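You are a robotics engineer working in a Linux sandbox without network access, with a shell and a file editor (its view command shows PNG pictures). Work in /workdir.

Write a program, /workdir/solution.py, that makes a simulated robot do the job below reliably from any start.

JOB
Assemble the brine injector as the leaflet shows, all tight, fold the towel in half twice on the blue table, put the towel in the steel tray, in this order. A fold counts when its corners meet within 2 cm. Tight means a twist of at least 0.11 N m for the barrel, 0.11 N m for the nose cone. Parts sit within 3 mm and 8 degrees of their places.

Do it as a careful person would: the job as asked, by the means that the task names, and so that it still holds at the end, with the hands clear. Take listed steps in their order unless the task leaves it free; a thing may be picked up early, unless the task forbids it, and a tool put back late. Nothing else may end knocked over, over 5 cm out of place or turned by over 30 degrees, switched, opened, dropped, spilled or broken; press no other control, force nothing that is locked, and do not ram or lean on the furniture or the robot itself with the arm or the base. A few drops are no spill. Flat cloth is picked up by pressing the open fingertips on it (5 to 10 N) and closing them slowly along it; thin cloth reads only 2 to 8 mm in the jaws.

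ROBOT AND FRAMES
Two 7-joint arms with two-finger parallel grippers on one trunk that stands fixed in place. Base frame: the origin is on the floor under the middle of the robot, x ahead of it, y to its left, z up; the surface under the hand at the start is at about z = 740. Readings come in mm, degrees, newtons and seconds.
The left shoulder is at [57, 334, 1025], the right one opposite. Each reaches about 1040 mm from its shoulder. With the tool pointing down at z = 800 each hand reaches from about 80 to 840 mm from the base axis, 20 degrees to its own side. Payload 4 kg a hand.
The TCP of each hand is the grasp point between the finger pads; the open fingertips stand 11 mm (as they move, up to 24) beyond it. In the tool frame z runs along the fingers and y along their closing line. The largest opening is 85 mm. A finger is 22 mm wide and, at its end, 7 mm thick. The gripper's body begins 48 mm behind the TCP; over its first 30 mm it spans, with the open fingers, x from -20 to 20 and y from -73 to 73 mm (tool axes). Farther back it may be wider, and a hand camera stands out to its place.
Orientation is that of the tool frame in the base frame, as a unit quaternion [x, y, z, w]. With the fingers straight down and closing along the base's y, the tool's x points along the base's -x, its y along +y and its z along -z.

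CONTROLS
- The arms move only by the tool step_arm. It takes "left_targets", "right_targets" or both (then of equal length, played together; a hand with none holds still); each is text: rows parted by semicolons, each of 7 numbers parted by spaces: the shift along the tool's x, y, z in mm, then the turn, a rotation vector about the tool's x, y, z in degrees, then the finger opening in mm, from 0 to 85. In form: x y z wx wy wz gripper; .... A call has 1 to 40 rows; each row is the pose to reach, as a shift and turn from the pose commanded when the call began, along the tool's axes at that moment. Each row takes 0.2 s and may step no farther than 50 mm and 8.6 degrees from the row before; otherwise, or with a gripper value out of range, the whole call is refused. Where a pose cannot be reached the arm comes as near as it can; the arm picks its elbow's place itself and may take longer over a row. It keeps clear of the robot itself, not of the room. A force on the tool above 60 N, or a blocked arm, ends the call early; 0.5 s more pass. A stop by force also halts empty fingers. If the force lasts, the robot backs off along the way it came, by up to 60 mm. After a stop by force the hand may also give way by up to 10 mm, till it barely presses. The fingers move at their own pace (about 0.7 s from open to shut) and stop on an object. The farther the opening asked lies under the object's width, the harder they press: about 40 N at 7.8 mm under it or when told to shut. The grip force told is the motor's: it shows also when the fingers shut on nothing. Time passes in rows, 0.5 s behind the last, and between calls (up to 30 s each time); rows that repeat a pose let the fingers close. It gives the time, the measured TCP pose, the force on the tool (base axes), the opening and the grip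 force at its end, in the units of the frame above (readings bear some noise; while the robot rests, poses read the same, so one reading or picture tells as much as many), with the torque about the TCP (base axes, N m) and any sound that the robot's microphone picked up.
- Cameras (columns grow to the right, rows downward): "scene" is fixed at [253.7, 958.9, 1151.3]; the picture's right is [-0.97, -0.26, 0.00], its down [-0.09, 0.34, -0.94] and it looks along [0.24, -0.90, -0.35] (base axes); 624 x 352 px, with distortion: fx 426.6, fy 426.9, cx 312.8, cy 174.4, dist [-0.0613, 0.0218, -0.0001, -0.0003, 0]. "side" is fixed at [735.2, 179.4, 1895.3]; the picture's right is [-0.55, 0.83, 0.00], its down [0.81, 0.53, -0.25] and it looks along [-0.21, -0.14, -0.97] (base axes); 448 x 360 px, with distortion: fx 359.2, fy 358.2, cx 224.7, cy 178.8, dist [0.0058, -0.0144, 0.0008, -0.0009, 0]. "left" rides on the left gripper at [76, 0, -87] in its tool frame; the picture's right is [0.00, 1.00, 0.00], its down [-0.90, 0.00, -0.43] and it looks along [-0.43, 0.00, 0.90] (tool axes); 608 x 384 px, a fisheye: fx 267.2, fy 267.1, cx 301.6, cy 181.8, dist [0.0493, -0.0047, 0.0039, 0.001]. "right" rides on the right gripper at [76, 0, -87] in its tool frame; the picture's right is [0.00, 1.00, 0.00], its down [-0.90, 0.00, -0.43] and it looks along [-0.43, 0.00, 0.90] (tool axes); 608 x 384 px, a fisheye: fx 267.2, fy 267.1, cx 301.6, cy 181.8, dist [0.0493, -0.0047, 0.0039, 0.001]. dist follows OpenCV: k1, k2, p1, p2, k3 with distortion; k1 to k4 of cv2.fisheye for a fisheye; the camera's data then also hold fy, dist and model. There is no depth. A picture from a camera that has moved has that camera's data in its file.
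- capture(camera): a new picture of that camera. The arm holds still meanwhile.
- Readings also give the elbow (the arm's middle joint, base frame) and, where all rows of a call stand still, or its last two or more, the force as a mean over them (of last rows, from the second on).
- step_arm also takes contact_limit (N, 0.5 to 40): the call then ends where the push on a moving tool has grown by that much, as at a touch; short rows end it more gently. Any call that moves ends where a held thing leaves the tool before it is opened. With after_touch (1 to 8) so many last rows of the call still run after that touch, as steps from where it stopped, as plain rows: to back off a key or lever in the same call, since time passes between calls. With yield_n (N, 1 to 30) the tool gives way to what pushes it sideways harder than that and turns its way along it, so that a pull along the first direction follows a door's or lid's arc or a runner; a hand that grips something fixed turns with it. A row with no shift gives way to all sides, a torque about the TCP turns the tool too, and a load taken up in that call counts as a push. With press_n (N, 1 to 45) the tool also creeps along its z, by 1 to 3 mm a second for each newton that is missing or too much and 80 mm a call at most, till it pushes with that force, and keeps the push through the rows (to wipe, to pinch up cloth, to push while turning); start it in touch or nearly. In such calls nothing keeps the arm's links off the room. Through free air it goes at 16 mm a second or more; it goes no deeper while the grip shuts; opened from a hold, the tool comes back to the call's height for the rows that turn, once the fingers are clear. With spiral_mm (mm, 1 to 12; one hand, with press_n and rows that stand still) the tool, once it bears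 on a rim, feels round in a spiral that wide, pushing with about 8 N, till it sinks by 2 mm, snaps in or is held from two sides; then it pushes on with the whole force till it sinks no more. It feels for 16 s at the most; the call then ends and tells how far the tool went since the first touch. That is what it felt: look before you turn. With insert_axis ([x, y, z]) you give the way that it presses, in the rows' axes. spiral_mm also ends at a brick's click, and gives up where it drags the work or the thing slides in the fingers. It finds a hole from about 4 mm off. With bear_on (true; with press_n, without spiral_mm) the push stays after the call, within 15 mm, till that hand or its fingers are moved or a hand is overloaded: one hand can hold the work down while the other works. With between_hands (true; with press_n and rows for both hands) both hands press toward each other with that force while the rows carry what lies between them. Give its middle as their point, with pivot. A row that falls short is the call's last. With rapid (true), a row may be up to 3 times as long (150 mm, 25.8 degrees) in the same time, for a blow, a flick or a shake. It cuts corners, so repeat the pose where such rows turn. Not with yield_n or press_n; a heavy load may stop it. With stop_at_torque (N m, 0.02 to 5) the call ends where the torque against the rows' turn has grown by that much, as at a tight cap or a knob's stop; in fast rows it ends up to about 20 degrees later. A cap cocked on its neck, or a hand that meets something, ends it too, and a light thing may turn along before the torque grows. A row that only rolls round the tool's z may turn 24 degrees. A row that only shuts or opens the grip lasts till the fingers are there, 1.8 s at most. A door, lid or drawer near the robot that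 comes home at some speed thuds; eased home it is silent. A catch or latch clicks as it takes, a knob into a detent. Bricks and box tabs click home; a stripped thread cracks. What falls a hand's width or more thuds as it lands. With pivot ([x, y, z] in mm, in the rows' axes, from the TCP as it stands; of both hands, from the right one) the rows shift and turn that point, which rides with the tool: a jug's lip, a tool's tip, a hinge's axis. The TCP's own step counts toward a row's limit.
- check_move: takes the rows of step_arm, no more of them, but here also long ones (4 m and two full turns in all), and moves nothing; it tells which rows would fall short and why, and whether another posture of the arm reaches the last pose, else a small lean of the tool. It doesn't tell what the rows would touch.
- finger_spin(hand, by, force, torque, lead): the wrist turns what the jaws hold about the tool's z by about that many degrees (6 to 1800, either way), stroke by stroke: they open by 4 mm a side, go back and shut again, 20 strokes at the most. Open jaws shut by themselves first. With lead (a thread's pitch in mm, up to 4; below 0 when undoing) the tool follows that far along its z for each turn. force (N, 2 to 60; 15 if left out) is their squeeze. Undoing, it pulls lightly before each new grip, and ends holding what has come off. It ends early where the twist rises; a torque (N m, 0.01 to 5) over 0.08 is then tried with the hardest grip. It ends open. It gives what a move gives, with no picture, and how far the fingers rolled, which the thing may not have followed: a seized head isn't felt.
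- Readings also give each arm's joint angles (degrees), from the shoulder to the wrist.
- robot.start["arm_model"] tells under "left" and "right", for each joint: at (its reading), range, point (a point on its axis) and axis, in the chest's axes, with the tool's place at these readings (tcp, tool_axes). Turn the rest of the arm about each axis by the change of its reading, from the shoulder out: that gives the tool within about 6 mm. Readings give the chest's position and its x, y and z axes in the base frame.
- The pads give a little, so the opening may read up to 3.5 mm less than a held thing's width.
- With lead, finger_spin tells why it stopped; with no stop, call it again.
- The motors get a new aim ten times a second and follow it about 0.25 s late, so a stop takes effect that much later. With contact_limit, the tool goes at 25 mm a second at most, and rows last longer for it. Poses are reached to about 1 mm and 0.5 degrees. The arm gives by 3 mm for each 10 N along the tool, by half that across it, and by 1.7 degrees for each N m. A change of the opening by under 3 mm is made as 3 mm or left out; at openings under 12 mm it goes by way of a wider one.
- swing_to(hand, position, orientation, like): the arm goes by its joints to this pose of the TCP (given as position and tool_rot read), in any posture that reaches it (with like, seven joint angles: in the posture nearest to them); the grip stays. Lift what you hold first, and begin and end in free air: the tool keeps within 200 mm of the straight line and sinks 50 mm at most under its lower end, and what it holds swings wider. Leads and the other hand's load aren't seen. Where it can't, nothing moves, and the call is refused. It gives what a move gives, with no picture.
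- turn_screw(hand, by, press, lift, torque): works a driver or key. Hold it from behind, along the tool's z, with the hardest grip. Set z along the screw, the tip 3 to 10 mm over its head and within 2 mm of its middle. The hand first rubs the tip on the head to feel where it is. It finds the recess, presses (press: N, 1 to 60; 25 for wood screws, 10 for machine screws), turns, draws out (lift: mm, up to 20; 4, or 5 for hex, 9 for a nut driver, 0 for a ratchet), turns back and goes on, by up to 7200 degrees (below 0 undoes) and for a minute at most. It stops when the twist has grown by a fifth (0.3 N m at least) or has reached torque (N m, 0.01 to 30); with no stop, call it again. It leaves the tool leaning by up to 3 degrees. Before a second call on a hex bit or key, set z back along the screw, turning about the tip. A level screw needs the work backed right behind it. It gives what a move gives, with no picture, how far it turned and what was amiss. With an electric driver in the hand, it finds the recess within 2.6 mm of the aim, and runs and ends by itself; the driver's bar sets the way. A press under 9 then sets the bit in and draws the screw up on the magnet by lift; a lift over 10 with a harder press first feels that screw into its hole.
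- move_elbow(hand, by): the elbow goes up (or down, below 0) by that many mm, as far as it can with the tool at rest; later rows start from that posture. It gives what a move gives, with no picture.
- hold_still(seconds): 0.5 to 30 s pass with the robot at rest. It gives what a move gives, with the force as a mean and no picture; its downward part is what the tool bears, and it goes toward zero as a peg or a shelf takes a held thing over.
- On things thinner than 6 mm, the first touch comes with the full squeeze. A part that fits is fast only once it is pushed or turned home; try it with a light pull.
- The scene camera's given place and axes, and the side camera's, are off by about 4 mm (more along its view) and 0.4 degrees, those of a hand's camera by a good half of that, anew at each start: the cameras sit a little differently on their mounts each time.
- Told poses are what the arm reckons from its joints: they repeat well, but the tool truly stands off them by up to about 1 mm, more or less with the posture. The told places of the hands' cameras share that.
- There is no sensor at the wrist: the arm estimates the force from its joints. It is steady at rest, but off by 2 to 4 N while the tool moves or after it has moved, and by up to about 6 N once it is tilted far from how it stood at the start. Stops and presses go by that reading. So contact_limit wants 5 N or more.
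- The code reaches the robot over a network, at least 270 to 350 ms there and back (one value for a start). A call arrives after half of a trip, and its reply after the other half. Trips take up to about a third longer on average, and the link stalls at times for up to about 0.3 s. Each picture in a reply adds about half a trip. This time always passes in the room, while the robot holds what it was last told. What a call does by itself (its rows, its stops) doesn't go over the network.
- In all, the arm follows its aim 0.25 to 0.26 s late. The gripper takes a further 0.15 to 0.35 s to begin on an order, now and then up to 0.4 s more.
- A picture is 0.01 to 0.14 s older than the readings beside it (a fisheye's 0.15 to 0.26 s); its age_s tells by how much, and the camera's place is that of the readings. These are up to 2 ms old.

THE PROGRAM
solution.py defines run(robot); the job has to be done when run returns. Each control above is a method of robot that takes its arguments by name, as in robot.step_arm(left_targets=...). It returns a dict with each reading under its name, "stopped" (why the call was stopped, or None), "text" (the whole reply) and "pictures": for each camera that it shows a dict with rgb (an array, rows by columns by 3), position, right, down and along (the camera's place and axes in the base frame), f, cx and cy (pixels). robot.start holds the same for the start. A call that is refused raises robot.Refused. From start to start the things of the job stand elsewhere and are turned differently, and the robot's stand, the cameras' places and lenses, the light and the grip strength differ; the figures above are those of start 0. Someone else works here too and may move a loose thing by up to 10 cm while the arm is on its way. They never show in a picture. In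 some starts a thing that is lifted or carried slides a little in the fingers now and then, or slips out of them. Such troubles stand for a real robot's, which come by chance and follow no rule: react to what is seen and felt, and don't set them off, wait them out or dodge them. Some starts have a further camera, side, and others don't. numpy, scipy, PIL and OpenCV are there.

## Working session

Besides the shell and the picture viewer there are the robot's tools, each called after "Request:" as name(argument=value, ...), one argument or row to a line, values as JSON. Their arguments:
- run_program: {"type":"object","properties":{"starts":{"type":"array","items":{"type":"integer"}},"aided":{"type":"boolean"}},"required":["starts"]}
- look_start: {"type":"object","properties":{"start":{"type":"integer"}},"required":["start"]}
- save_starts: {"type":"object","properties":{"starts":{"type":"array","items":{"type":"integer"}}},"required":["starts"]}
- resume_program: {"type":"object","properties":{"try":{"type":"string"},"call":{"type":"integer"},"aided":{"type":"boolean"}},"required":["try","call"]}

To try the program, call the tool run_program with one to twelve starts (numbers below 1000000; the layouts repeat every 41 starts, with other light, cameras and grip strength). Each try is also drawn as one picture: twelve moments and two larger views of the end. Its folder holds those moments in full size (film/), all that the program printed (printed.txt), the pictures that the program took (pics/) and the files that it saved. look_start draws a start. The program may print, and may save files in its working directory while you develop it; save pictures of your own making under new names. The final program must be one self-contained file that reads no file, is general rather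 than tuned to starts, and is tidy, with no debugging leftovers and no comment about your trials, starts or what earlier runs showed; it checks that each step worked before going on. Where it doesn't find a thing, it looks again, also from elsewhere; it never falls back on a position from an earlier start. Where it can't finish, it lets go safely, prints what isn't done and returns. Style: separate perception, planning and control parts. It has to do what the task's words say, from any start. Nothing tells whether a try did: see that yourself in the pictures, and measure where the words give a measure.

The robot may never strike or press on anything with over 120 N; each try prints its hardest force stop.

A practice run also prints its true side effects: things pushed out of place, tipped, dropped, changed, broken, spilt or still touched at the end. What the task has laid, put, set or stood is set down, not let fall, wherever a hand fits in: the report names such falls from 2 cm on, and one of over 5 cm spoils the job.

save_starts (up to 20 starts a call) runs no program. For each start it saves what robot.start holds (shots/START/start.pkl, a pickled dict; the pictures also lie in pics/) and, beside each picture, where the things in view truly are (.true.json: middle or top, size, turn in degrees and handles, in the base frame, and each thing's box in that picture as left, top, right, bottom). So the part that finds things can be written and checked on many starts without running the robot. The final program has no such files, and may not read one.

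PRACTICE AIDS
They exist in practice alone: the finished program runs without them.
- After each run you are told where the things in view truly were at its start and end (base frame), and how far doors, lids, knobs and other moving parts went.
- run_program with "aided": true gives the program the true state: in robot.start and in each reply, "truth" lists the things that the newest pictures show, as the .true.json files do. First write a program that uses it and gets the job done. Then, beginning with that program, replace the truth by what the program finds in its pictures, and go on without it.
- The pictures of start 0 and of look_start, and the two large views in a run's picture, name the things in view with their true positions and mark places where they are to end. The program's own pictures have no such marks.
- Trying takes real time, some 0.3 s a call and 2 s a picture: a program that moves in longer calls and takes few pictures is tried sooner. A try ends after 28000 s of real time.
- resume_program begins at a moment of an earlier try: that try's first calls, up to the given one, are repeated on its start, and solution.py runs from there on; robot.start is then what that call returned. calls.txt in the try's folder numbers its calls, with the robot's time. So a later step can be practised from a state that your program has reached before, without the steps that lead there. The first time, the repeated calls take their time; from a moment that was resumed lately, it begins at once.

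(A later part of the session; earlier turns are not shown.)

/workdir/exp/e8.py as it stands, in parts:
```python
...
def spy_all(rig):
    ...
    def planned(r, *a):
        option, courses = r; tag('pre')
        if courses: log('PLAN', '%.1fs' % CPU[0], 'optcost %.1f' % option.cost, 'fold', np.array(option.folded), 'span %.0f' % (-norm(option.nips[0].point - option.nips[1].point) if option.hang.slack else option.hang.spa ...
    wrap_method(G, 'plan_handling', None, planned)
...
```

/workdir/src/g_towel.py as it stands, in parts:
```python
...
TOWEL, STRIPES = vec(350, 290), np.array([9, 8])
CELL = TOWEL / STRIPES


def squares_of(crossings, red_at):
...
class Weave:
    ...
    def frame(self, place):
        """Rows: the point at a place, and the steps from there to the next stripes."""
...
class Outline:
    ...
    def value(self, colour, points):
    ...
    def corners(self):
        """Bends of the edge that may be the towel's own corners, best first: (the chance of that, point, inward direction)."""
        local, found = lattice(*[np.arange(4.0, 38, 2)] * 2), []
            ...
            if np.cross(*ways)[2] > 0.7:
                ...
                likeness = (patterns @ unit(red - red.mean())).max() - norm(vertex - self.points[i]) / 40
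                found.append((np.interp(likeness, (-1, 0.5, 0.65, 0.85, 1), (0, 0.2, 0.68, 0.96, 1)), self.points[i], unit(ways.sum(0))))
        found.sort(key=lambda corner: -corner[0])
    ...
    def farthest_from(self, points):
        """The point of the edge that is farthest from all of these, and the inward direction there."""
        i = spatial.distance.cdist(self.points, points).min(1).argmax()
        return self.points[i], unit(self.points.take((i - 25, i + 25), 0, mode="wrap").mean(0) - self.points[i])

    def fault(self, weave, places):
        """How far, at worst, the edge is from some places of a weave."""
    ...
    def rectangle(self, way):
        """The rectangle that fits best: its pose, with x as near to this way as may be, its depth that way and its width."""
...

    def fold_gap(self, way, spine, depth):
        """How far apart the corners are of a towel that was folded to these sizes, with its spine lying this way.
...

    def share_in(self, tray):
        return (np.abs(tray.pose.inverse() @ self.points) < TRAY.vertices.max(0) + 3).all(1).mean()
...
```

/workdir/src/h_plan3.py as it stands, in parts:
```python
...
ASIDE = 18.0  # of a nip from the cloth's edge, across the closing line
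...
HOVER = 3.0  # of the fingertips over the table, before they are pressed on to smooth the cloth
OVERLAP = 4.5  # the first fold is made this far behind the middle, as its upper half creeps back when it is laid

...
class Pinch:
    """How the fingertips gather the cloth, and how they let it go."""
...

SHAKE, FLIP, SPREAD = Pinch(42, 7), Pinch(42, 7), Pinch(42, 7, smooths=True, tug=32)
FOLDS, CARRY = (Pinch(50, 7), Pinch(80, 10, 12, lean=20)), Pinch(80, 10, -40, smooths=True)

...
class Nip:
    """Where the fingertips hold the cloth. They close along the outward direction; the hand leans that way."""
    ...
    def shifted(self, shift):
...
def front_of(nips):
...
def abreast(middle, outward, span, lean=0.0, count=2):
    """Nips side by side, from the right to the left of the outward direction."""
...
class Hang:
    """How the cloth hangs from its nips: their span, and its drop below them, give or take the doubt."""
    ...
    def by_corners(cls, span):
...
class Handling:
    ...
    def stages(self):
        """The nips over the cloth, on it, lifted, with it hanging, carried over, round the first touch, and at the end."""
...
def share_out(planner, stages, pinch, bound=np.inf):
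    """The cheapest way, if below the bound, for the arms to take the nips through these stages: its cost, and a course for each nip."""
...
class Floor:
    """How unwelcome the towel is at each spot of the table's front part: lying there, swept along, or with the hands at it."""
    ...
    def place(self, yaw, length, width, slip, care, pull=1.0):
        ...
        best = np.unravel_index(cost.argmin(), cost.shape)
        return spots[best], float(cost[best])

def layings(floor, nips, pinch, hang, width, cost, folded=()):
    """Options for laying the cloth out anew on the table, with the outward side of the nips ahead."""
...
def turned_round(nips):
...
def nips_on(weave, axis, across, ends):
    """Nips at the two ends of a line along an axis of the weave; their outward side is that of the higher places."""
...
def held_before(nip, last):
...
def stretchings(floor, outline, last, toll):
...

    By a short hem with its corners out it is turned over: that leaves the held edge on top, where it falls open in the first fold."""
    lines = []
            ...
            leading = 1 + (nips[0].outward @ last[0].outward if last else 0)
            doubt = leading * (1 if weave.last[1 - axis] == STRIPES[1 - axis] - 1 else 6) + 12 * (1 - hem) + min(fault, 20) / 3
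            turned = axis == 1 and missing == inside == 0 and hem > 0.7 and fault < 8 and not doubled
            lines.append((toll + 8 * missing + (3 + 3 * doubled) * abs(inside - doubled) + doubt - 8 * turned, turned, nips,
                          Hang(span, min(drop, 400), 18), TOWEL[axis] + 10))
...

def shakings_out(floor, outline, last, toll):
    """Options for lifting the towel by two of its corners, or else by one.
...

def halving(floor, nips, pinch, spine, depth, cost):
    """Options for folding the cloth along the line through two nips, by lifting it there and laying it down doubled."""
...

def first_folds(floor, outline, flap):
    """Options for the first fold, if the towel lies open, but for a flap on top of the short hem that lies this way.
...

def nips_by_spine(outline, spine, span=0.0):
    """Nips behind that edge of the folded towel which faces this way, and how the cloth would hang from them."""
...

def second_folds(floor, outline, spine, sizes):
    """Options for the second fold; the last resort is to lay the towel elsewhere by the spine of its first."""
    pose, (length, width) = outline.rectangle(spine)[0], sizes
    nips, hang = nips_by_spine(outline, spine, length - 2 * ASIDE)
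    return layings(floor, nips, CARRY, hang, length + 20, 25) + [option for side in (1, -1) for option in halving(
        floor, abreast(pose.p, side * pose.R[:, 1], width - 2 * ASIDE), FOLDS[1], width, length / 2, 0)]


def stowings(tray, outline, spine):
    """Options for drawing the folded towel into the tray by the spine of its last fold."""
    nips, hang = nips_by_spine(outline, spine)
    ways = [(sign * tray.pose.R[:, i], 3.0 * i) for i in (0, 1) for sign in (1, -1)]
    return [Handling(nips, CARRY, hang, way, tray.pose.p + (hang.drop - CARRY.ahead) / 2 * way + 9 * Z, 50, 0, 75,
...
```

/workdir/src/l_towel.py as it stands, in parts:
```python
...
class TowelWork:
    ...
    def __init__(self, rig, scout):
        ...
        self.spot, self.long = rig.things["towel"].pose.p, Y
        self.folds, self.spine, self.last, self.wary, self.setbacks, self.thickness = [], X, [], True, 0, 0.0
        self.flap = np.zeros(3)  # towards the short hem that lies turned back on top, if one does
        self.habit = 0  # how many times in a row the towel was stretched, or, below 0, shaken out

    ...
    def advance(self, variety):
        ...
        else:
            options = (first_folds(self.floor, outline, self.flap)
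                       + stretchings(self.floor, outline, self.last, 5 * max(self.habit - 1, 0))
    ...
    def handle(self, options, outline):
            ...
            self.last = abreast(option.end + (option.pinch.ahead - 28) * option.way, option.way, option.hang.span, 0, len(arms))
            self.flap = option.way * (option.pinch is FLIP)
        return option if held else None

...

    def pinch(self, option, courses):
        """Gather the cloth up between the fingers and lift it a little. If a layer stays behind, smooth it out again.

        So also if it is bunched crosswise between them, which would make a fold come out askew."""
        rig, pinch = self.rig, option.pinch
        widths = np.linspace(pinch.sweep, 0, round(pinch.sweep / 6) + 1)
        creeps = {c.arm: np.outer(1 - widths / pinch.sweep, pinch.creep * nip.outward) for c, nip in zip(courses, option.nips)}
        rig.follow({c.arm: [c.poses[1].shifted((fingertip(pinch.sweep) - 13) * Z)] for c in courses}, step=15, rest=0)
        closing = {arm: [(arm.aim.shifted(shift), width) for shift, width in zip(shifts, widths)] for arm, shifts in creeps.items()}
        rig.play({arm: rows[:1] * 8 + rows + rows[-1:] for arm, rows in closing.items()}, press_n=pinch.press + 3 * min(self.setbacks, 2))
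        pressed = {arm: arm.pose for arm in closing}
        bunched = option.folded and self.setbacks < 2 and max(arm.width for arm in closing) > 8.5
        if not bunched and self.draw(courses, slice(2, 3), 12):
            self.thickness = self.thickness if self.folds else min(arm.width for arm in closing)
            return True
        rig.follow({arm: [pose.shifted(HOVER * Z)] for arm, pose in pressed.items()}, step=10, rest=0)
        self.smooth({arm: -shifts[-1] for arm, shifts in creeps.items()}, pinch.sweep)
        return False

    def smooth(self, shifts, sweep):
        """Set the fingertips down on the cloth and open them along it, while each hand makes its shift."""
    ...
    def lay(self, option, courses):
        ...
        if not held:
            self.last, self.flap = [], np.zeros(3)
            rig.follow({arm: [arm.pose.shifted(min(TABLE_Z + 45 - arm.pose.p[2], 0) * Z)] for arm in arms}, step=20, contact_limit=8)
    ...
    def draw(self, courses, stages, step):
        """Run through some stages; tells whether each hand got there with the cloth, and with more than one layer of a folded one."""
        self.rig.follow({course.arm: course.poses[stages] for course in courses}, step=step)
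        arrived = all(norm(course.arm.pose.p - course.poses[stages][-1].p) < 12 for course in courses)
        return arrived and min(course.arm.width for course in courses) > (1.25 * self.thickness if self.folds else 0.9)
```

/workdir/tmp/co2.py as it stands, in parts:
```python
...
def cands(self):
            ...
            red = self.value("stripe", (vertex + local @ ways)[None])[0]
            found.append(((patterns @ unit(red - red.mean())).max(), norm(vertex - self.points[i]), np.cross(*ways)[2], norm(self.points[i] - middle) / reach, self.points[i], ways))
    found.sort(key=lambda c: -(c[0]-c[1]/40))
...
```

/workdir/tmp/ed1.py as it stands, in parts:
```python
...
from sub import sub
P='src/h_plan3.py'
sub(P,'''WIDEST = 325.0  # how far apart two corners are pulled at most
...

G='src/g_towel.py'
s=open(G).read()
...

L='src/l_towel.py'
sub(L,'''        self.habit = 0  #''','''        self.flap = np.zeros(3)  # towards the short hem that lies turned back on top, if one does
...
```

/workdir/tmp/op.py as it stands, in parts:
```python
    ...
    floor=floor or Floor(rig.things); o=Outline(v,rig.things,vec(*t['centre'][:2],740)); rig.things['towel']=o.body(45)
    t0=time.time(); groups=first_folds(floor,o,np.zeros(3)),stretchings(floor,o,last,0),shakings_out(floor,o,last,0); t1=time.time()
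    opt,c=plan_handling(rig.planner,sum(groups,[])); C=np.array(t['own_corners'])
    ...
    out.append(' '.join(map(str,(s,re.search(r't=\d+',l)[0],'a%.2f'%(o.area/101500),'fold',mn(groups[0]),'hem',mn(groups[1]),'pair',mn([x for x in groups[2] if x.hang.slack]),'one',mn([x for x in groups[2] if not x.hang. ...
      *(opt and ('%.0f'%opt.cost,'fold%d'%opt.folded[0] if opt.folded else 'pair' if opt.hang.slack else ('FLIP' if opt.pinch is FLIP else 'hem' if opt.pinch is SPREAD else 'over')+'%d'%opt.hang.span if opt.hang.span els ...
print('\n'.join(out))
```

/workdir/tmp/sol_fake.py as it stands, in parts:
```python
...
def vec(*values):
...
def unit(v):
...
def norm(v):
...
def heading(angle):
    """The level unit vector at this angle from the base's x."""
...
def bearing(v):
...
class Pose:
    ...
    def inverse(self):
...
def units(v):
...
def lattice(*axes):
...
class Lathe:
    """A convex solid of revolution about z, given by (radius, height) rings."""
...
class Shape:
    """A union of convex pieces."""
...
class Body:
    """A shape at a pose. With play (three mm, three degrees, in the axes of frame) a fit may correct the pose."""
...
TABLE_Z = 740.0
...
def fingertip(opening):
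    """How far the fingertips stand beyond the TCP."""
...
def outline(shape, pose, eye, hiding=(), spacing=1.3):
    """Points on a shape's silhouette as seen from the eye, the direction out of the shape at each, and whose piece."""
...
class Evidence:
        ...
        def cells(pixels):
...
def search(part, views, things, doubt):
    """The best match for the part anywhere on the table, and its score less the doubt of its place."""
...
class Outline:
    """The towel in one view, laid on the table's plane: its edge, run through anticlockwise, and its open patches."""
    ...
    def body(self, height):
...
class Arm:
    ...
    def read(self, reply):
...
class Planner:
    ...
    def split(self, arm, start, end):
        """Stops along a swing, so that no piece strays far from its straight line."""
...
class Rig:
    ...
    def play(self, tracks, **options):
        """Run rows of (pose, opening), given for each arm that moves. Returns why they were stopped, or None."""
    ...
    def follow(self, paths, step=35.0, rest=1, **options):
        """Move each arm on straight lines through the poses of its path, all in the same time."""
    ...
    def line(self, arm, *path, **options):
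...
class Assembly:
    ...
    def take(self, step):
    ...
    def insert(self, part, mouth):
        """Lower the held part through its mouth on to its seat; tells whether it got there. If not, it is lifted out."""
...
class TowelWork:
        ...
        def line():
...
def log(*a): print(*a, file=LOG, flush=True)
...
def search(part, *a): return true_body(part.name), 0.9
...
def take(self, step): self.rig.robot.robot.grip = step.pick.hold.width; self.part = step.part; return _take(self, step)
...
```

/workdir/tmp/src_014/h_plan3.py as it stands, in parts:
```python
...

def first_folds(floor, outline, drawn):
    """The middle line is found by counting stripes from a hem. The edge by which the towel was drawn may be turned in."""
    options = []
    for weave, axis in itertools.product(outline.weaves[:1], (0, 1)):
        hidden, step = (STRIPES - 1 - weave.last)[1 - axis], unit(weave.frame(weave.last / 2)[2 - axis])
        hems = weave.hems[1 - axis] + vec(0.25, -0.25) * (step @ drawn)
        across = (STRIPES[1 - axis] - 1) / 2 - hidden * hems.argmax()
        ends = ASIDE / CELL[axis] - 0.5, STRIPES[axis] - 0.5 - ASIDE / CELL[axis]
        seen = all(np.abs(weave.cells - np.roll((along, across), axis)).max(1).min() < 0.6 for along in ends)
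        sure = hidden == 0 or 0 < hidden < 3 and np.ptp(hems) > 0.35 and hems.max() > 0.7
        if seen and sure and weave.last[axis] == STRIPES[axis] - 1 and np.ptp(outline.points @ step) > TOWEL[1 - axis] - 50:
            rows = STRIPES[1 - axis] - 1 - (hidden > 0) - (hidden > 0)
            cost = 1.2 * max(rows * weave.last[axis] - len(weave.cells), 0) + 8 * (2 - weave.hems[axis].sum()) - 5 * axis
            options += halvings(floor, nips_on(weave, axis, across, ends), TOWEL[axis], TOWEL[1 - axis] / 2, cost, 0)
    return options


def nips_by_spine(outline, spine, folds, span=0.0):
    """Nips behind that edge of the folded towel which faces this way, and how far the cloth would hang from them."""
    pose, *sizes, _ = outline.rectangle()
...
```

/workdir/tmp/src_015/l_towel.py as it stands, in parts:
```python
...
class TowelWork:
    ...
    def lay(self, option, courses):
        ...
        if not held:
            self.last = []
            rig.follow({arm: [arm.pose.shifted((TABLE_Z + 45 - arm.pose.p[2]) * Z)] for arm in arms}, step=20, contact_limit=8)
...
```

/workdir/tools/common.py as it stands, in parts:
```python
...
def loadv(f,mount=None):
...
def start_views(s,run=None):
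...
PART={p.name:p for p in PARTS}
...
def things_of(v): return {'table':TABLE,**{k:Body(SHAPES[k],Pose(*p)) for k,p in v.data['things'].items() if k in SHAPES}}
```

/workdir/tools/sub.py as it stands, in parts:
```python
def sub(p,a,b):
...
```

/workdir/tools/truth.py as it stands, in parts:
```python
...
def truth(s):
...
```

```bash
cd /workdir && cp -r src tmp/src_016 && cat tools/sub.py && cat > tmp/ed.py <<'E'
import sys; sys.path.insert(0,'tools')
from sub import sub
g='src/g_towel.py'; h='src/h_plan3.py'; l='src/l_towel.py'
sub(g,'''best first: (the chance of that, point, inward direction)."""''','''best first: (the chance of that, point, the ways of its two sides)."""''')
sub(g,'self.points[i], unit(ways.sum(0))))','self.points[i], ways))')
sub(g,'''"""The point of the edge that is farthest from all of these, and the inward direction there."""''','''"""The point of the edge that is farthest from all of these, and the ways of the edge from there."""''')
sub(g,'unit(self.points.take((i - 25, i + 25), 0, mode="wrap").mean(0) - self.points[i])','units(self.points.take((i + 25, i - 25), 0, mode="wrap") - self.points[i])')
s=open(g).read(); a=s.index('    def fold_gap('); b=s.index('    def share_in')
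s=s[:a]+'''    def open_ends(self, pose):
        """The right and left end of a folded towel's open edge, in its rectangle's frame: of the outline, and of the top layer."""
        weave, ring, ends = self.weaves[0], (pose.inverse() @ self.points)[:, :2], []
        tops = (pose.inverse() @ [weave.frame(place)[0] for place in lattice(*((-0.5, last + 0.5) for last in weave.last))])[:, :2]
        for outward in (vec(-1, -1), vec(-1, 1)):
            distances = np.linalg.norm(ring - outward * np.percentile(outward * ring, 85, axis=0), axis=1)
            tip = outward * (np.percentile(outward * ring[distances < distances.min() + 30], 90, axis=0) - FRINGE)
            ends.append((tip, tops[np.linalg.norm(tops - tip, axis=1).argmin()]))
        return np.swapaxes(ends, 0, 1)

    def fold_gap(self, way, spine, depth):
        """How far apart the corners are of a towel that was folded to these sizes, with its spine lying this way.

        Layers that don't match make the outline too large at the open edge, or stand out from under the top one."""
        pose, deep, wide = self.rectangle(way)
        if not self.weaves or abs(deep - depth) > 40 or abs(wide - spine) > 40:
            return np.inf
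        tips, tops = self.open_ends(pose)
        uncovered = np.linalg.norm(tops - tips, axis=1)
        return max(math.hypot(np.ptp(tips[:, 1]) - spine, 2 * (deep / 2 - FRINGE - tips[:, 0].min() - depth)),
                   uncovered.max() if spine > 200 else uncovered.min())

'''+s[b:]
open(g,'w').write(s)
sub(g,'CELL = TOWEL / STRIPES\n','CELL = TOWEL / STRIPES\nFRINGE = 3.0  # by which the outline in a picture is wider than the cloth\n')

sub(h,'OVERLAP = 4.5  # the first fold is made this far behind the middle','OVERLAP = 4.0  # a fold is made this far behind the middle')
sub(h,'(Pinch(50, 7), Pinch(80, 10, 12, lean=20))','(Pinch(42, 7), Pinch(80, 10, lean=20))')
sub(h,'return spots[best], float(cost[best])','return spots[best].copy(), float(cost[best])')
sub(h,'toll + 8 * missing','toll + 4.5 * missing')
s=open(h).read(); a=s.index('def shakings_out('); b=s.index('def halving(')
s=s[:a]+'''def nips_at_corner(trust, point, ways):
    """Where to take a corner. One that lies flat is pinched along its weave, as it would only shear on the bias."""
    point, inward = vec(*point[:2], TABLE_Z), unit(ways.sum(0))
    if trust < 0.6:
        return [Nip(point + 45 * inward, -inward)]
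    normals = np.cross(Z, ways * [[1], [-1]])
    return [Nip(point + max(21 + 45 * ways[0] @ ways[1], 8) * hem + 31 * normal, -normal) for hem, normal in zip(ways, normals)]


def shakings_out(floor, outline, last, toll):
    """Options for lifting the towel by two of its corners, or else by one.

    A corner may also lie hidden where the towel was held last, and at the point farthest from there."""
    found = outline.corners()[:5]
    found.append((0.55, *outline.farthest_from([nip.point for nip in last] or [found[0][1] if found else floor.home])))
    corners = [(corner[0], nip) for corner in found for nip in nips_at_corner(*corner)]
    options = [option for trust, nip in sorted(corners, key=lambda corner: -corner[0])[:4]
               for option in layings(floor, [nip], SHAKE, Hang(0, 390, 20, neat=False), 250,
                                     toll + 56 - 14 * trust + 6 * held_before(nip, last))]
    corners += [(0.65, nip) for nip in last if outline.value("cloth", nip.point[None, None]) > 0.5]
    pairs = []
    for (first_trust, first), (second_trust, second) in itertools.permutations(corners, 2):
        gap, front = norm(first.point - second.point), front_of([first, second])
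        if 100 < gap < 430 and not (held_before(first, last) and held_before(second, last)):
            nips = [Nip(nip.point, nip.outward * (1 if nip.outward @ front > 0 else -1)) for nip in (first, second)]
            cost = 71 - 27 * (first_trust + second_trust) + np.clip(gap - 210, 0, 70) / 12 - 4 * (nips[0].outward + nips[1].outward) @ front
            pairs.append((cost, nips))
    slack = dataclasses.replace(Hang.by_corners(215), slack=True)
    return options + [option for cost, nips in sorted(pairs, key=lambda pair: pair[0])[:8]
                      for option in layings(floor, nips, SHAKE, slack, 350, toll + cost)]


'''+s[b:]
a=s.index('def first_folds('); b=s.index('def nips_by_spine(')
s=s[:a]+'''def first_folds(floor, outline, drawn):
    """Options for the first fold, if the towel lies open. Its middle is found by counting stripes from a short hem.

    The hem by which it was last drawn may be turned in. That half has to go on top, where it can be checked afterwards."""
    options = []
    for weave, sense in itertools.product(outline.weaves[:1], (1, -1)):
        (length, width), start = weave.last, weave.last[0] * (sense < 0)
        trailed = sense * unit(weave.frame(weave.last / 2)[1]) @ drawn > 0.9
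        if width == STRIPES[1] - 1 and length >= STRIPES[0] - 1 - 2 * trailed:
            sides, rows = vec(-0.5, width + 0.5), np.abs(weave.cells[:, 0] - start)
            near, far = (outline.fault(weave, lattice(start + sense * vec(*places), sides)) for places in ((-0.5, 2, 4), (5, 6, 7)))
            cost = (5 * max(near - 6, 0) + 1.5 * max(far - 7, 0) + 8 * max(7 - length, 0) - 25
                    + 4 * max(5 * width - (rows < 5).sum() - 1, 0) + 2 * (2 * width - (np.abs(rows - 6) < 1).sum()) * (length > 6))
            nips = nips_on(weave, 1, start + sense * ((STRIPES[0] - 1) / 2 + OVERLAP / CELL[0]), sides + vec(ASIDE, -ASIDE) / CELL[1])
            options += halving(floor, turned_round(nips) if sense > 0 else nips, FOLDS[0], TOWEL[1], TOWEL[0] / 2, cost)
    return options


'''+s[b:]
a=s.index('def second_folds('); b=s.index('def stowings(')
s=s[:a]+'''def second_folds(floor, outline, spine, sizes):
    """Options for the second fold, halfway between the pairs of corners; the last resort is to lay the towel elsewhere by its spine."""
    pose, (length, width) = outline.rectangle(spine)[0], sizes
    right, left = pose @ np.pad(outline.open_ends(pose).mean(0), ((0, 0), (0, 1)))
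    across = unit(left - right)
    middle = (right + left) / 2 + np.cross(across, Z) * (pose.p - (right + left) / 2) @ pose.R[:, 0]
    nips, hang = nips_by_spine(outline, spine, length - 2 * ASIDE)
    return layings(floor, nips, CARRY, hang, length + 20, 25) + [option for outward in (across, -across) for option in halving(
        floor, abreast(middle - OVERLAP * outward, outward, width - 2 * ASIDE), FOLDS[1], width, length / 2, 0)]


'''+s[b:]
s=s.replace('np.cross(across, Z) * (pose.p - (right + left) / 2) @ pose.R[:, 0]','np.cross(across, Z) * norm(pose.p - (right + left) / 2)')
open(h,'w').write(s)

sub(l,'''        self.folds, self.spine, self.last, self.wary, self.setbacks, self.thickness = [], X, [], True, 0, 0.0
        self.flap = np.zeros(3)  # towards the short hem that lies turned back on top, if one does
''','''        self.folds, self.spine, self.last, self.wary, self.setbacks, self.thickness = [], X, [], True, 0, 0.0
''')
sub(l,'first_folds(self.floor, outline, self.flap)','first_folds(self.floor, outline, self.spine * bool(self.last))')
sub(l,'            self.flap = option.way * (option.pinch is FLIP)\n','')
sub(l,'self.last, self.flap = [], np.zeros(3)','self.last = []')
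s=open(l).read(); a=s.index('    def pinch('); b=s.index('    def smooth(')
s=s[:a]+'''    def pinch(self, option, courses):
        """Gather the cloth up between the fingers and lift it a little. If a layer stays behind, smooth it out again."""
        rig, pinch = self.rig, option.pinch
        creeps = {course.arm: pinch.creep * nip.outward for course, nip in zip(courses, option.nips)}
        rig.follow({c.arm: [c.poses[1].shifted((fingertip(pinch.sweep) - 13) * Z)] for c in courses}, step=15, rest=0)
        for wait in (8, 2, 2):
            start = min(pinch.sweep, *(arm.width + 1 for arm in creeps))
            widths = [start] * wait + [*np.linspace(start, 0, round(start / 6) + 1), 0]
            if not rig.play({arm: [(arm.aim.shifted((start - width) / pinch.sweep * creep), width) for width in widths]
                             for arm, creep in creeps.items()}, press_n=pinch.press + 3 * min(self.setbacks, 2)):
                break
        pressed = {arm: arm.pose for arm in creeps}
        if self.draw(courses, slice(2, 3), 12):
            self.thickness = self.thickness if self.folds else min(arm.width for arm in creeps)
            return True
        rig.follow({arm: [pose.shifted(HOVER * Z)] for arm, pose in pressed.items()}, step=10, rest=0)
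        self.smooth({arm: -creep for arm, creep in creeps.items()}, pinch.sweep)
        return False

'''+s[b:]
s=s.replace('course.poses[stages][-1].p) < 12 for','course.poses[stages][-1].p) < 22 for')
open(l,'w').write(s)
E
python tmp/ed.py && sed -i 's/first_folds(floor,o,np.zeros(3))/first_folds(floor,o,last[0].outward if last else np.zeros(3))/' tmp/op.py && python tmp/fm.py | cut -c1-40 && tools/par.sh tmp/op.py 16:22 16:63 16:79 16:40 16:48 16:7 16:32 16:5 16:38 16:12 16:18 16:2
```

```text
def sub(p,a,b):
    p='/workdir/'+p; s=open(p).read(); assert s.count(a)==1,(p,a,s.count(a)); open(p,'w').write(s.replace(a,b))
14:12:013  290 gap  44 est  10 rect  13 
14:16:019  290 gap  20 est   5 rect  10 
14:2:010   290 gap  87 est   4 rect  12 
14:22:009  290 gap   8 est   7 rect  10 
14:4:011   290 gap  15 est  26 rect  11 
14:8:011   290 gap  17 est  36 rect  11 
15:22:021  290 gap   6 est   6 rect   9 
15:23:011  290 gap  28 est  25 rect   8 
15:23:015  290 gap  10 est   9 rect  10 
15:38:017  290 gap  21 est  20 rect  15 
15:40:021  290 gap  10 est   9 rect  12 
15:7:016   290 gap  36 est  30 rect  19 
15:81:021  290 gap  20 est  16 rect  16 
16:22:015  290 gap  17 est   7 rect   9 
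14:12:016  175 gap  63 est  31 rect  13 
14:16:022  175 gap  38 est  13 rect  16 
14:2:013   175 gap  45 est  13 rect  10 
14:22:012  175 gap  19 est  12 rect  13 
14:4:014   175 gap  25 est  13 rect  13 
14:8:014   175 gap  14 est  17 rect  12 
15:23:018  175 gap  21 est  20 rect  14 
15:7:019   175 gap  35 est  37 rect  16 
22 t=30 a0.31 fold 99 hem 99 pair 24 one 54 -> 24 pair front 77 way 0 lean 0 B38 D36 [0, 2] tail 13 cpu 1
22 t=109 a0.44 fold 99 hem 30 pair 28 one 53 -> 28 pair front 49 way 0 lean 0 B27 C36 [1, 2] tail 13 cpu 3
22 t=163 a0.91 fold -23 hem 1 pair 25 one 53 -> -19 fold290 front 178 way -90 lean 0 C83 B106 [1, 2] tail 170 cpu 5
22 t=214 a0.96 fold -25 hem 13 pair 27 one 54 -> -21 fold290 front -180 way -90 lean 0 D117 A119 [1, 2] tail 170 cpu 3
22 t=254 a0.94 fold -19 hem -1 pair 26 one 54 -> -15 fold290 front -179 way -90 lean 0 D110 A118 [1, 2] tail 170 cpu 3
22 t=353 a0.88 fold -1 hem -2 pair 26 one 54 -> -2 FLIP251 front 10 way 0 lean 0 A35 D35 [0, 1] tail 11 cpu 1
63 t=29 a0.31 fold 99 hem 99 pair 24 one 53 -> 24 pair front 78 way 0 lean 0 B37 D37 [0, 2] tail 13 cpu 1
63 t=91 a0.49 fold 99 hem 19 pair 30 one 54 -> 25 over211 front 49 way 0 lean 0 B48 C39 [1, 2] tail 9 cpu 7
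63 t=131 a0.48 fold 99 hem 39 pair 33 one 55 -> 33 pair front 45 way 0 lean 0 B36 C43 [1, 2] tail 13 cpu 2
63 t=193 a0.42 fold 99 hem 58 pair 40 one 59 -> 40 pair front 97 way 0 lean 0 C12 D37 [2, 2] tail 13 cpu 3
63 t=322 a0.48 fold 99 hem 39 pair 43 one 59 -> 44 hem175 front 4 way 0 lean 0 A16 D43 [1, 1] tail 2 cpu 4
63 t=415 a0.41 fold 99 hem 25 pair 31 one 55 -> 31 pair front 40 way 0 lean 0 B22 A28 [1, 2] tail 13 cpu 4
63 t=483 a0.38 fold 99 hem 45 pair 45 one 59 -> 45 pair front 91 way 0 lean 0 C47 D35 [2, 2] tail 13 cpu 2
79 t=28 a0.34 fold 99 hem 99 pair 30 one 52 -> 30 pair front 51 way 0 lean 0 B36 D35 [1, 1] tail 49 cpu 1
79 t=77 a0.44 fold 99 hem 28 pair 28 one 51 -> 28 pair front -46 way 0 lean 0 C37 D31 [1, 3] tail 49 cpu 4
79 t=111 a0.49 fold 99 hem 30 pair 29 one 51 -> 29 pair front -52 way 0 lean 0 C36 D30 [1, 3] tail 49 cpu 3
79 t=140 a0.53 fold 99 hem 31 pair 29 one 51 -> 29 pair front -59 way 0 lean 0 C37 D30 [1, 3] tail 49 cpu 3
79 t=175 a0.60 fold 99 hem 17 pair 30 one 51 -> 27 over175 front 33 way 0 lean 0 B73 C36 [1, 2] tail 41 cpu 5
79 t=214 a0.64 fold 99 hem 13 pair 30 one 51 -> 22 over211 front 27 way 0 lean 0 B39 C36 [1, 2] tail 51 cpu 6
79 t=325 a0.94 fold -25 hem -4 pair 22 one 52 -> -21 fold290 front -179 way -120 lean 0 C116 B153 [1, 2] tail 227 cpu 3
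79 t=375 a0.95 fold -25 hem -3 pair 26 one 52 -> -21 fold290 front -180 way -120 lean 0 D114 A114 [1, 2] tail 227 cpu 3
79 t=452 a0.96 fold -25 hem -4 pair 20 one 51 -> -21 fold290 front 179 way -120 lean 0 C114 B129 [1, 2] tail 227 cpu 3
79 t=495 a0.93 fold -18 hem -3 pair 22 one 51 -> -14 fold290 front 177 way -120 lean 0 C113 B124 [0, 2] tail 227 cpu 3
40 t=27 a0.30 fold 99 hem 99 pair 26 one 57 -> 26 pair front 92 way 0 lean 0 A46 D34 [1, 1] tail 25 cpu 3
40 t=76 a0.56 fold 99 hem 16 pair 27 one 56 -> 26 over211 front 46 way 0 lean 0 B55 C38 [2, 1] tail 15 cpu 7
40 t=120 a0.60 fold 99 hem 15 pair 29 one 56 -> 24 over213 front 46 way 0 lean 0 B63 C37 [1, 1] tail 15 cpu 4
40 t=155 a0.60 fold 99 hem 1 pair 31 one 58 -> 1 FLIP248 front 48 way 0 lean 0 B37 C38 [2, 1] tail 17 cpu 1
40 t=194 a0.60 fold 99 hem 1 pair 29 one 58 -> 1 FLIP248 front 48 way 0 lean 0 B36 C33 [3, 0] tail 17 cpu 1
40 t=233 a0.60 fold 99 hem 1 pair 28 one 57 -> 10 FLIP248 front 49 way 60 lean 30 B36 C35 [5, 2] tail 112 cpu 4
40 t=335 a0.60 fold 99 hem 13 pair 28 one 57 -> 28 pair front -45 way 0 lean 0 C35 D33 [2, 1] tail 25 cpu 4
40 t=420 a0.61 fold 99 hem 16 pair 38 one 63 -> 32 over227 front -49 way 0 lean 0 C57 D54 [1, 3] tail 64 cpu 6
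40 t=473 a0.82 fold 99 hem -3 pair 25 one 57 -> -3 FLIP249 front -0 way 0 lean 0 A37 D34 [0, 0] tail 17 cpu 1
7 t=31 a0.33 fold 99 hem 99 pair 41 one 57 -> 41 pair front 55 way 0 lean 30 B39 D30 [1, 3] tail 19 cpu 3
7 t=80 a0.38 fold 99 hem 29 pair 29 one 54 -> 29 pair front -36 way 0 lean 0 C37 D30 [1, 0] tail 19 cpu 3
7 t=131 a0.39 fold 99 hem 99 pair 42 one 60 -> 42 pair front -43 way 0 lean 0 B12 D25 [1, 0] tail 19 cpu 1
7 t=165 a0.40 fold 99 hem 99 pair 42 one 60 -> 42 pair front -44 way 0 lean 0 B20 D32 [1, 1] tail 19 cpu 1
7 t=286 a0.24 fold 99 hem 99 pair 39 one 60 -> 39 pair front -38 way 0 lean 0 D20 B65 [3, 0] tail 19 cpu 1
7 t=396 a0.34 fold 99 hem 39 pair 42 one 55 -> 42 pair front -20 way 0 lean 0 A34 B49 [1, 0] tail 19 cpu 3
7 t=437 a0.36 fold 99 hem 99 pair 42 one 54 -> 42 pair front -25 way 0 lean 0 A34 B44 [1, 0] tail 19 cpu 1
7 t=489 a0.63 fold 99 hem 25 pair 43 one 60 -> 36 over188 front -9 way 0 lean 0 D41 C64 [1, 0] tail 37 cpu 4
48 t=27 a0.33 fold 99 hem 99 pair 41 one 57 -> 42 pair front 55 way 0 lean 30 B40 D30 [1, 4] tail 19 cpu 3
48 t=97 a0.39 fold 99 hem 23 pair 29 one 54 -> 29 pair front -32 way 0 lean 0 C36 D30 [2, 0] tail 19 cpu 4
48 t=162 a0.39 fold 99 hem 38 pair 46 one 60 -> 46 pair front 51 way 0 lean 0 B52 D35 [2, 0] tail 19 cpu 6
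48 t=286 a0.72 fold 99 hem 25 pair 30 one 55 -> 25 hem175 front -95 way 0 lean 0 B37 C44 [6, 2] tail -3 cpu 3
48 t=389 a0.72 fold 99 hem 22 pair 29 one 55 -> 22 hem211 front -91 way 0 lean 0 B37 C23 [7, 2] tail 1 cpu 3
48 t=468 a0.93 fold 99 hem 14 pair 33 one 57 -> 15 hem306 front -90 way 0 lean 0 A34 B38 [2, 1] tail 40 cpu 3
32 t=28 a0.31 fold 99 hem 99 pair 32 one 57 -> 32 pair front 47 way 0 lean 0 B43 D31 [0, 1] tail 25 cpu 1
32 t=79 a0.41 fold 99 hem 32 pair 27 one 55 -> 27 pair front 49 way 0 lean 0 B45 C39 [1, 2] tail 25 cpu 1
32 t=126 a0.75 fold 99 hem 13 pair 30 one 56 -> 15 hem267 front 167 way 180 lean 30 A10 B38 [1, 1] tail 309 cpu 4
32 t=177 a0.85 fold 99 hem 8 pair 29 one 55 -> 8 hem307 front 1 way 0 lean 0 C38 D34 [1, 2] tail 46 cpu 1
32 t=258 a0.86 fold 99 hem 9 pair 25 one 56 -> 11 hem309 front -179 way 180 lean 30 A35 B36 [0, 1] tail 306 cpu 2
32 t=343 a1.02 fold -21 hem 0 pair 24 one 56 -> -19 fold290 front 86 way 60 lean 0 D178 B169 [0, 1] tail 131 cpu 2
32 t=423 a0.98 fold -12 hem -0 pair 25 one 55 -> -10 fold290 front 83 way 60 lean 0 D176 B159 [0, 0] tail 131 cpu 1
32 t=473 a0.97 fold -24 hem -0 pair 25 one 57 -> -0 FLIP250 front 2 way 0 lean 0 B35 C33 [0, 0] tail 17 cpu 6
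5 t=27 a0.32 fold 99 hem 99 pair 38 one 59 -> 38 pair front 67 way 0 lean 30 B31 D37 [0, 2] tail 61 cpu 2
5 t=78 a0.39 fold 99 hem 37 pair 35 one 59 -> 36 pair front 50 way 0 lean 30 B18 C40 [1, 1] tail 61 cpu 3
5 t=124 a0.75 fold 99 hem -0 pair 33 one 59 -> 0 FLIP248 front 10 way 0 lean 30 A34 D33 [1, 1] tail 59 cpu 3
5 t=171 a0.70 fold 99 hem -1 pair 28 one 57 -> -1 FLIP248 front 179 way 180 lean 30 C34 B37 [1, 5] tail 335 cpu 2
5 t=259 a0.92 fold -9 hem -1 pair 28 one 57 -> -8 fold290 front -2 way 60 lean 0 B100 C116 [2, 0] tail 167 cpu 3
5 t=337 a0.89 fold 6 hem -2 pair 29 one 57 -> 7 fold290 front -3 way 60 lean 0 B105 C112 [2, 0] tail 167 cpu 4
5 t=414 a0.86 fold -10 hem -1 pair 30 one 58 -> -9 fold290 front -2 way 60 lean 0 B102 C107 [2, 0] tail 167 cpu 1
5 t=485 a0.77 fold 99 hem 14 pair 40 one 60 -> 14 hem269 front -179 way 180 lean 30 A24 B8 [0, 5] tail 309 cpu 2
38 t=26 a0.34 fold 99 hem 99 pair 30 one 52 -> 30 pair front 50 way 0 lean 0 B34 D36 [1, 1] tail 49 cpu 1
38 t=83 a0.45 fold 99 hem 20 pair 23 one 51 -> 23 pair front 54 way 0 lean 0 B82 A26 [1, 1] tail 49 cpu 3
38 t=131 a0.66 fold 99 hem 27 pair 32 one 51 -> 27 hem189 front 107 way 0 lean 0 C79 D39 [2, 2] tail 2 cpu 3
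38 t=188 a0.43 fold 99 hem 26 pair 35 one 54 -> 36 over139 front -35 way 0 lean 0 A34 D56 [1, 2] tail 29 cpu 6
38 t=254 a0.43 fold 99 hem 25 pair 29 one 51 -> 29 pair front -34 way 0 lean 0 C40 D30 [1, 4] tail 49 cpu 4
38 t=347 a0.91 fold -17 hem -3 pair 20 one 50 -> -15 fold290 front -178 way 180 lean 0 D101 A85 [2, 1] tail 260 cpu 2
12 t=27 a0.27 fold 99 hem 99 pair 34 one 50 -> 37 pair front 81 way 0 lean 30 B29 D35 [2, 2] tail 103 cpu 5
12 t=100 a0.47 fold 99 hem 19 pair 20 one 49 -> 20 pair front -151 way 180 lean 30 C40 B38 [6, 6] tail 339 cpu 5
12 t=153 a0.54 fold 99 hem 19 pair 25 one 49 -> 19 hem175 front -145 way 180 lean 30 C38 A62 [3, 5] tail 379 cpu 3
12 t=198 a0.95 fold -24 hem -4 pair 21 one 49 -> -24 fold290 front -5 way 0 lean 0 B105 C172 [3, 1] tail 140 cpu 2
12 t=245 a0.98 fold -12 hem -4 pair 22 one 48 -> -12 fold290 front -6 way 0 lean 0 B124 D158 [3, 1] tail 140 cpu 1
12 t=300 a0.89 fold 15 hem 15 pair 34 one 50 -> 15 hem213 front -5 way 0 lean 30 B48 C33 [1, 0] tail 79 cpu 3
2 t=27 a0.29 fold 99 hem 99 pair 33 one 54 -> 36 pair front -102 way 0 lean 0 D36 B36 [7, 1] tail -29 cpu 4
2 t=78 a0.52 fold 99 hem 25 pair 44 one 55 -> 30 over227 front -40 way 0 lean 0 A33 B85 [2, 1] tail 10 cpu 4
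2 t=122 a0.89 fold 99 hem 13 pair 39 one 54 -> 18 over305 front 2 way 0 lean 0 D36 C40 [1, 1] tail 18 cpu 4
18 t=26 a0.27 fold 99 hem 99 pair 34 one 55 -> 37 pair front 55 way 0 lean 30 B32 D35 [0, 1] tail 25 cpu 5
18 t=79 a0.46 fold 99 hem 26 pair 25 one 51 -> 28 pair front 57 way 0 lean 30 B35 A14 [1, 1] tail 25 cpu 6
18 t=140 a0.60 fold 99 hem 33 pair 32 one 55 -> 34 pair front -6 way 0 lean 0 A79 A72 [3, 1] tail 25 cpu 6
```

```bash
cd /workdir && cat > tmp/ed.py <<'E'
import sys; sys.path.insert(0,'tools')
from sub import sub
h='src/h_plan3.py'
sub(h,'SHAKE, FLIP, SPREAD = Pinch(42, 7), Pinch(42, 7), Pinch(42, 7, smooths=True, tug=32)','SHAKE, SPREAD = Pinch(42, 7), Pinch(42, 7, smooths=True, tug=32)')
sub(h,'''    By a short hem with its corners out it is turned over: that leaves the held edge on top, where it falls open in the first fold."""''',
'''    Mostly it is turned over, which leaves the held edge on top; a short hem falls open from there in the first fold."""''')
s=open(h).read(); a=s.index('            doubt = leading *'); b=s.index('def nips_at_corner(')
s=s[:a]+'''            doubt = leading * (1 if weave.last[1 - axis] == STRIPES[1 - axis] - 1 else 6) + 20 * (1 - hem) + min(fault, 20) / 3
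            cost = toll + 4.5 * missing + (3 + 3 * doubled) * abs(inside - doubled) + doubt - 6 * axis
            lines.append((cost, axis == missing == 0, nips, Hang(span, min(drop, 400), 18), TOWEL[axis] + 10))
    return [option for cost, lengthwise, nips, *rest in sorted(lines, key=lambda line: line[0])[:3]
            for option in layings(floor, nips, SPREAD, *rest, cost + 10 * (not lengthwise))
            + layings(floor, turned_round(nips), SHAKE, *rest, cost + 10 * lengthwise)]


'''+s[b:]
open(h,'w').write(s)
E
python tmp/ed.py; sed -i "s/'FLIP' if opt.pinch is FLIP else 'hem'/'hem'/" tmp/op.py; sed -i "s/id(FLIP): 'FLIP', //" exp/e8.py; grep -n FLIP src/* exp/e8.py exp/e13.py
cat > tmp/op1.py <<'E'
import sys; sys.path.insert(0,'tools')
from common import *
import re
run,s,tt,w=sys.argv[1].split(':'); run=int(run); s=int(s)
rig,_=start_views(s,run)
for l in open('runs/%03d_start%d/log.txt'%(run,s)):
    m=re.search(r'(v\d+_\w+_inspect\d.pkl)',l)
    if m: f='runs/%03d_start%d/'%(run,s)+m[1]
    if l.startswith('LOOK t=%s '%tt): break
v=loadv(f); t=v.truth['towel']; rig.things.update({k:b for k,b in things_of(v).items() if k not in PART})
rig.things['injector']=Body(Shape(Lathe((22,70),(22,240))),rig.things['stand'].pose)
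for a in rig.arms: a.read(v.state)
floor=Floor(rig.things); o=Outline(v,rig.things,vec(*t['centre'][:2],740)); rig.things['towel']=o.body(45)
opts=sorted(first_folds(floor,o,heading(float(w))),key=lambda o:o.cost)
for op in opts[:14]:
    print('%.0f front %.0f way %.0f'%(op.cost,bearing(front_of(op.nips)),bearing(op.way)),op.end.round(),[n.point[:2].round() for n in op.nips],'pick %.1f'%share_out(rig.planner,op.stages()[:3],op.pinch)[0],'all %.1f'%share_out(rig.planner,op.stages(),op.pinch)[0])
E
python tmp/op1.py 16:32:473:0; python tmp/op1.py 16:22:214:0
```

```text
-24 front -179 way 180 [452. -80. 740.] [array([579.,  49.]), array([ 585., -208.])] pick 0.5 all inf
-23 front -179 way 180 [470. -80. 740.] [array([579.,  49.]), array([ 585., -208.])] pick 0.5 all inf
-23 front -179 way 90 [551.   1. 740.] [array([579.,  49.]), array([ 585., -208.])] pick 0.5 all inf
-21 front -179 way 90 [551. -11. 740.] [array([579.,  49.]), array([ 585., -208.])] pick 0.5 all inf
-21 front -179 way 150 [467. -21. 740.] [array([579.,  49.]), array([ 585., -208.])] pick 0.5 all inf
-21 front -179 way 60 [591.  16. 740.] [array([579.,  49.]), array([ 585., -208.])] pick 0.5 all inf
-21 front -179 way 150 [467. -27. 740.] [array([579.,  49.]), array([ 585., -208.])] pick 0.5 all inf
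-20 front -179 way -60 [ 585. -163.  740.] [array([579.,  49.]), array([ 585., -208.])] pick 0.5 all inf
-20 front -179 way -120 [ 516. -151.  740.] [array([579.,  49.]), array([ 585., -208.])] pick 0.5 all inf
-20 front -179 way 120 [516.  10. 740.] [array([579.,  49.]), array([ 585., -208.])] pick 0.5 all inf
-19 front -179 way 60 [591.  -2. 740.] [array([579.,  49.]), array([ 585., -208.])] pick 0.5 all inf
-19 front -179 way 0 [644. -80. 740.] [array([579.,  49.]), array([ 585., -208.])] pick 0.5 all inf
-19 front -179 way -120 [ 516. -139.  740.] [array([579.,  49.]), array([ 585., -208.])] pick 0.5 all inf
-19 front -179 way -60 [ 585. -163.  740.] [array([579.,  49.]), array([ 585., -208.])] pick 0.5 all inf
-25 front -180 way 180 [ 450. -121.  740.] [array([576.,   0.]), array([ 577., -257.])] pick 0.7 all inf
-23 front -180 way 90 [549. -52. 740.] [array([576.,   0.]), array([ 577., -257.])] pick 0.7 all inf
-23 front -180 way 180 [ 468. -121.  740.] [array([576.,   0.]), array([ 577., -257.])] pick 0.7 all inf
-22 front -180 way 90 [549. -52. 740.] [array([576.,   0.]), array([ 577., -257.])] pick 0.7 all inf
-21 front -180 way -90 [ 549. -190.  740.] [array([576.,   0.]), array([ 577., -257.])] pick 0.7 all 4.3
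-21 front -180 way -150 [ 465. -204.  740.] [array([576.,   0.]), array([ 577., -257.])] pick 0.7 all inf
-21 front -180 way -60 [ 584. -187.  740.] [array([576.,   0.]), array([ 577., -257.])] pick 0.7 all inf
-21 front -180 way -150 [ 465. -180.  740.] [array([576.,   0.]), array([ 577., -257.])] pick 0.7 all 5.0
-21 front -180 way 60 [584. -38. 740.] [array([576.,   0.]), array([ 577., -257.])] pick 0.7 all inf
-21 front -180 way 150 [465. -75. 740.] [array([576.,   0.]), array([ 577., -257.])] pick 0.7 all inf
-21 front -180 way 150 [460. -63. 740.] [array([576.,   0.]), array([ 577., -257.])] pick 0.7 all inf
-20 front -180 way 0 [ 642. -121.  740.] [array([576.,   0.]), array([ 577., -257.])] pick 0.7 all inf
-20 front -180 way 120 [509. -80. 740.] [array([576.,   0.]), array([ 577., -257.])] pick 0.7 all inf
-20 front -180 way -60 [ 584. -181.  740.] [array([576.,   0.]), array([ 577., -257.])] pick 0.7 all inf
```

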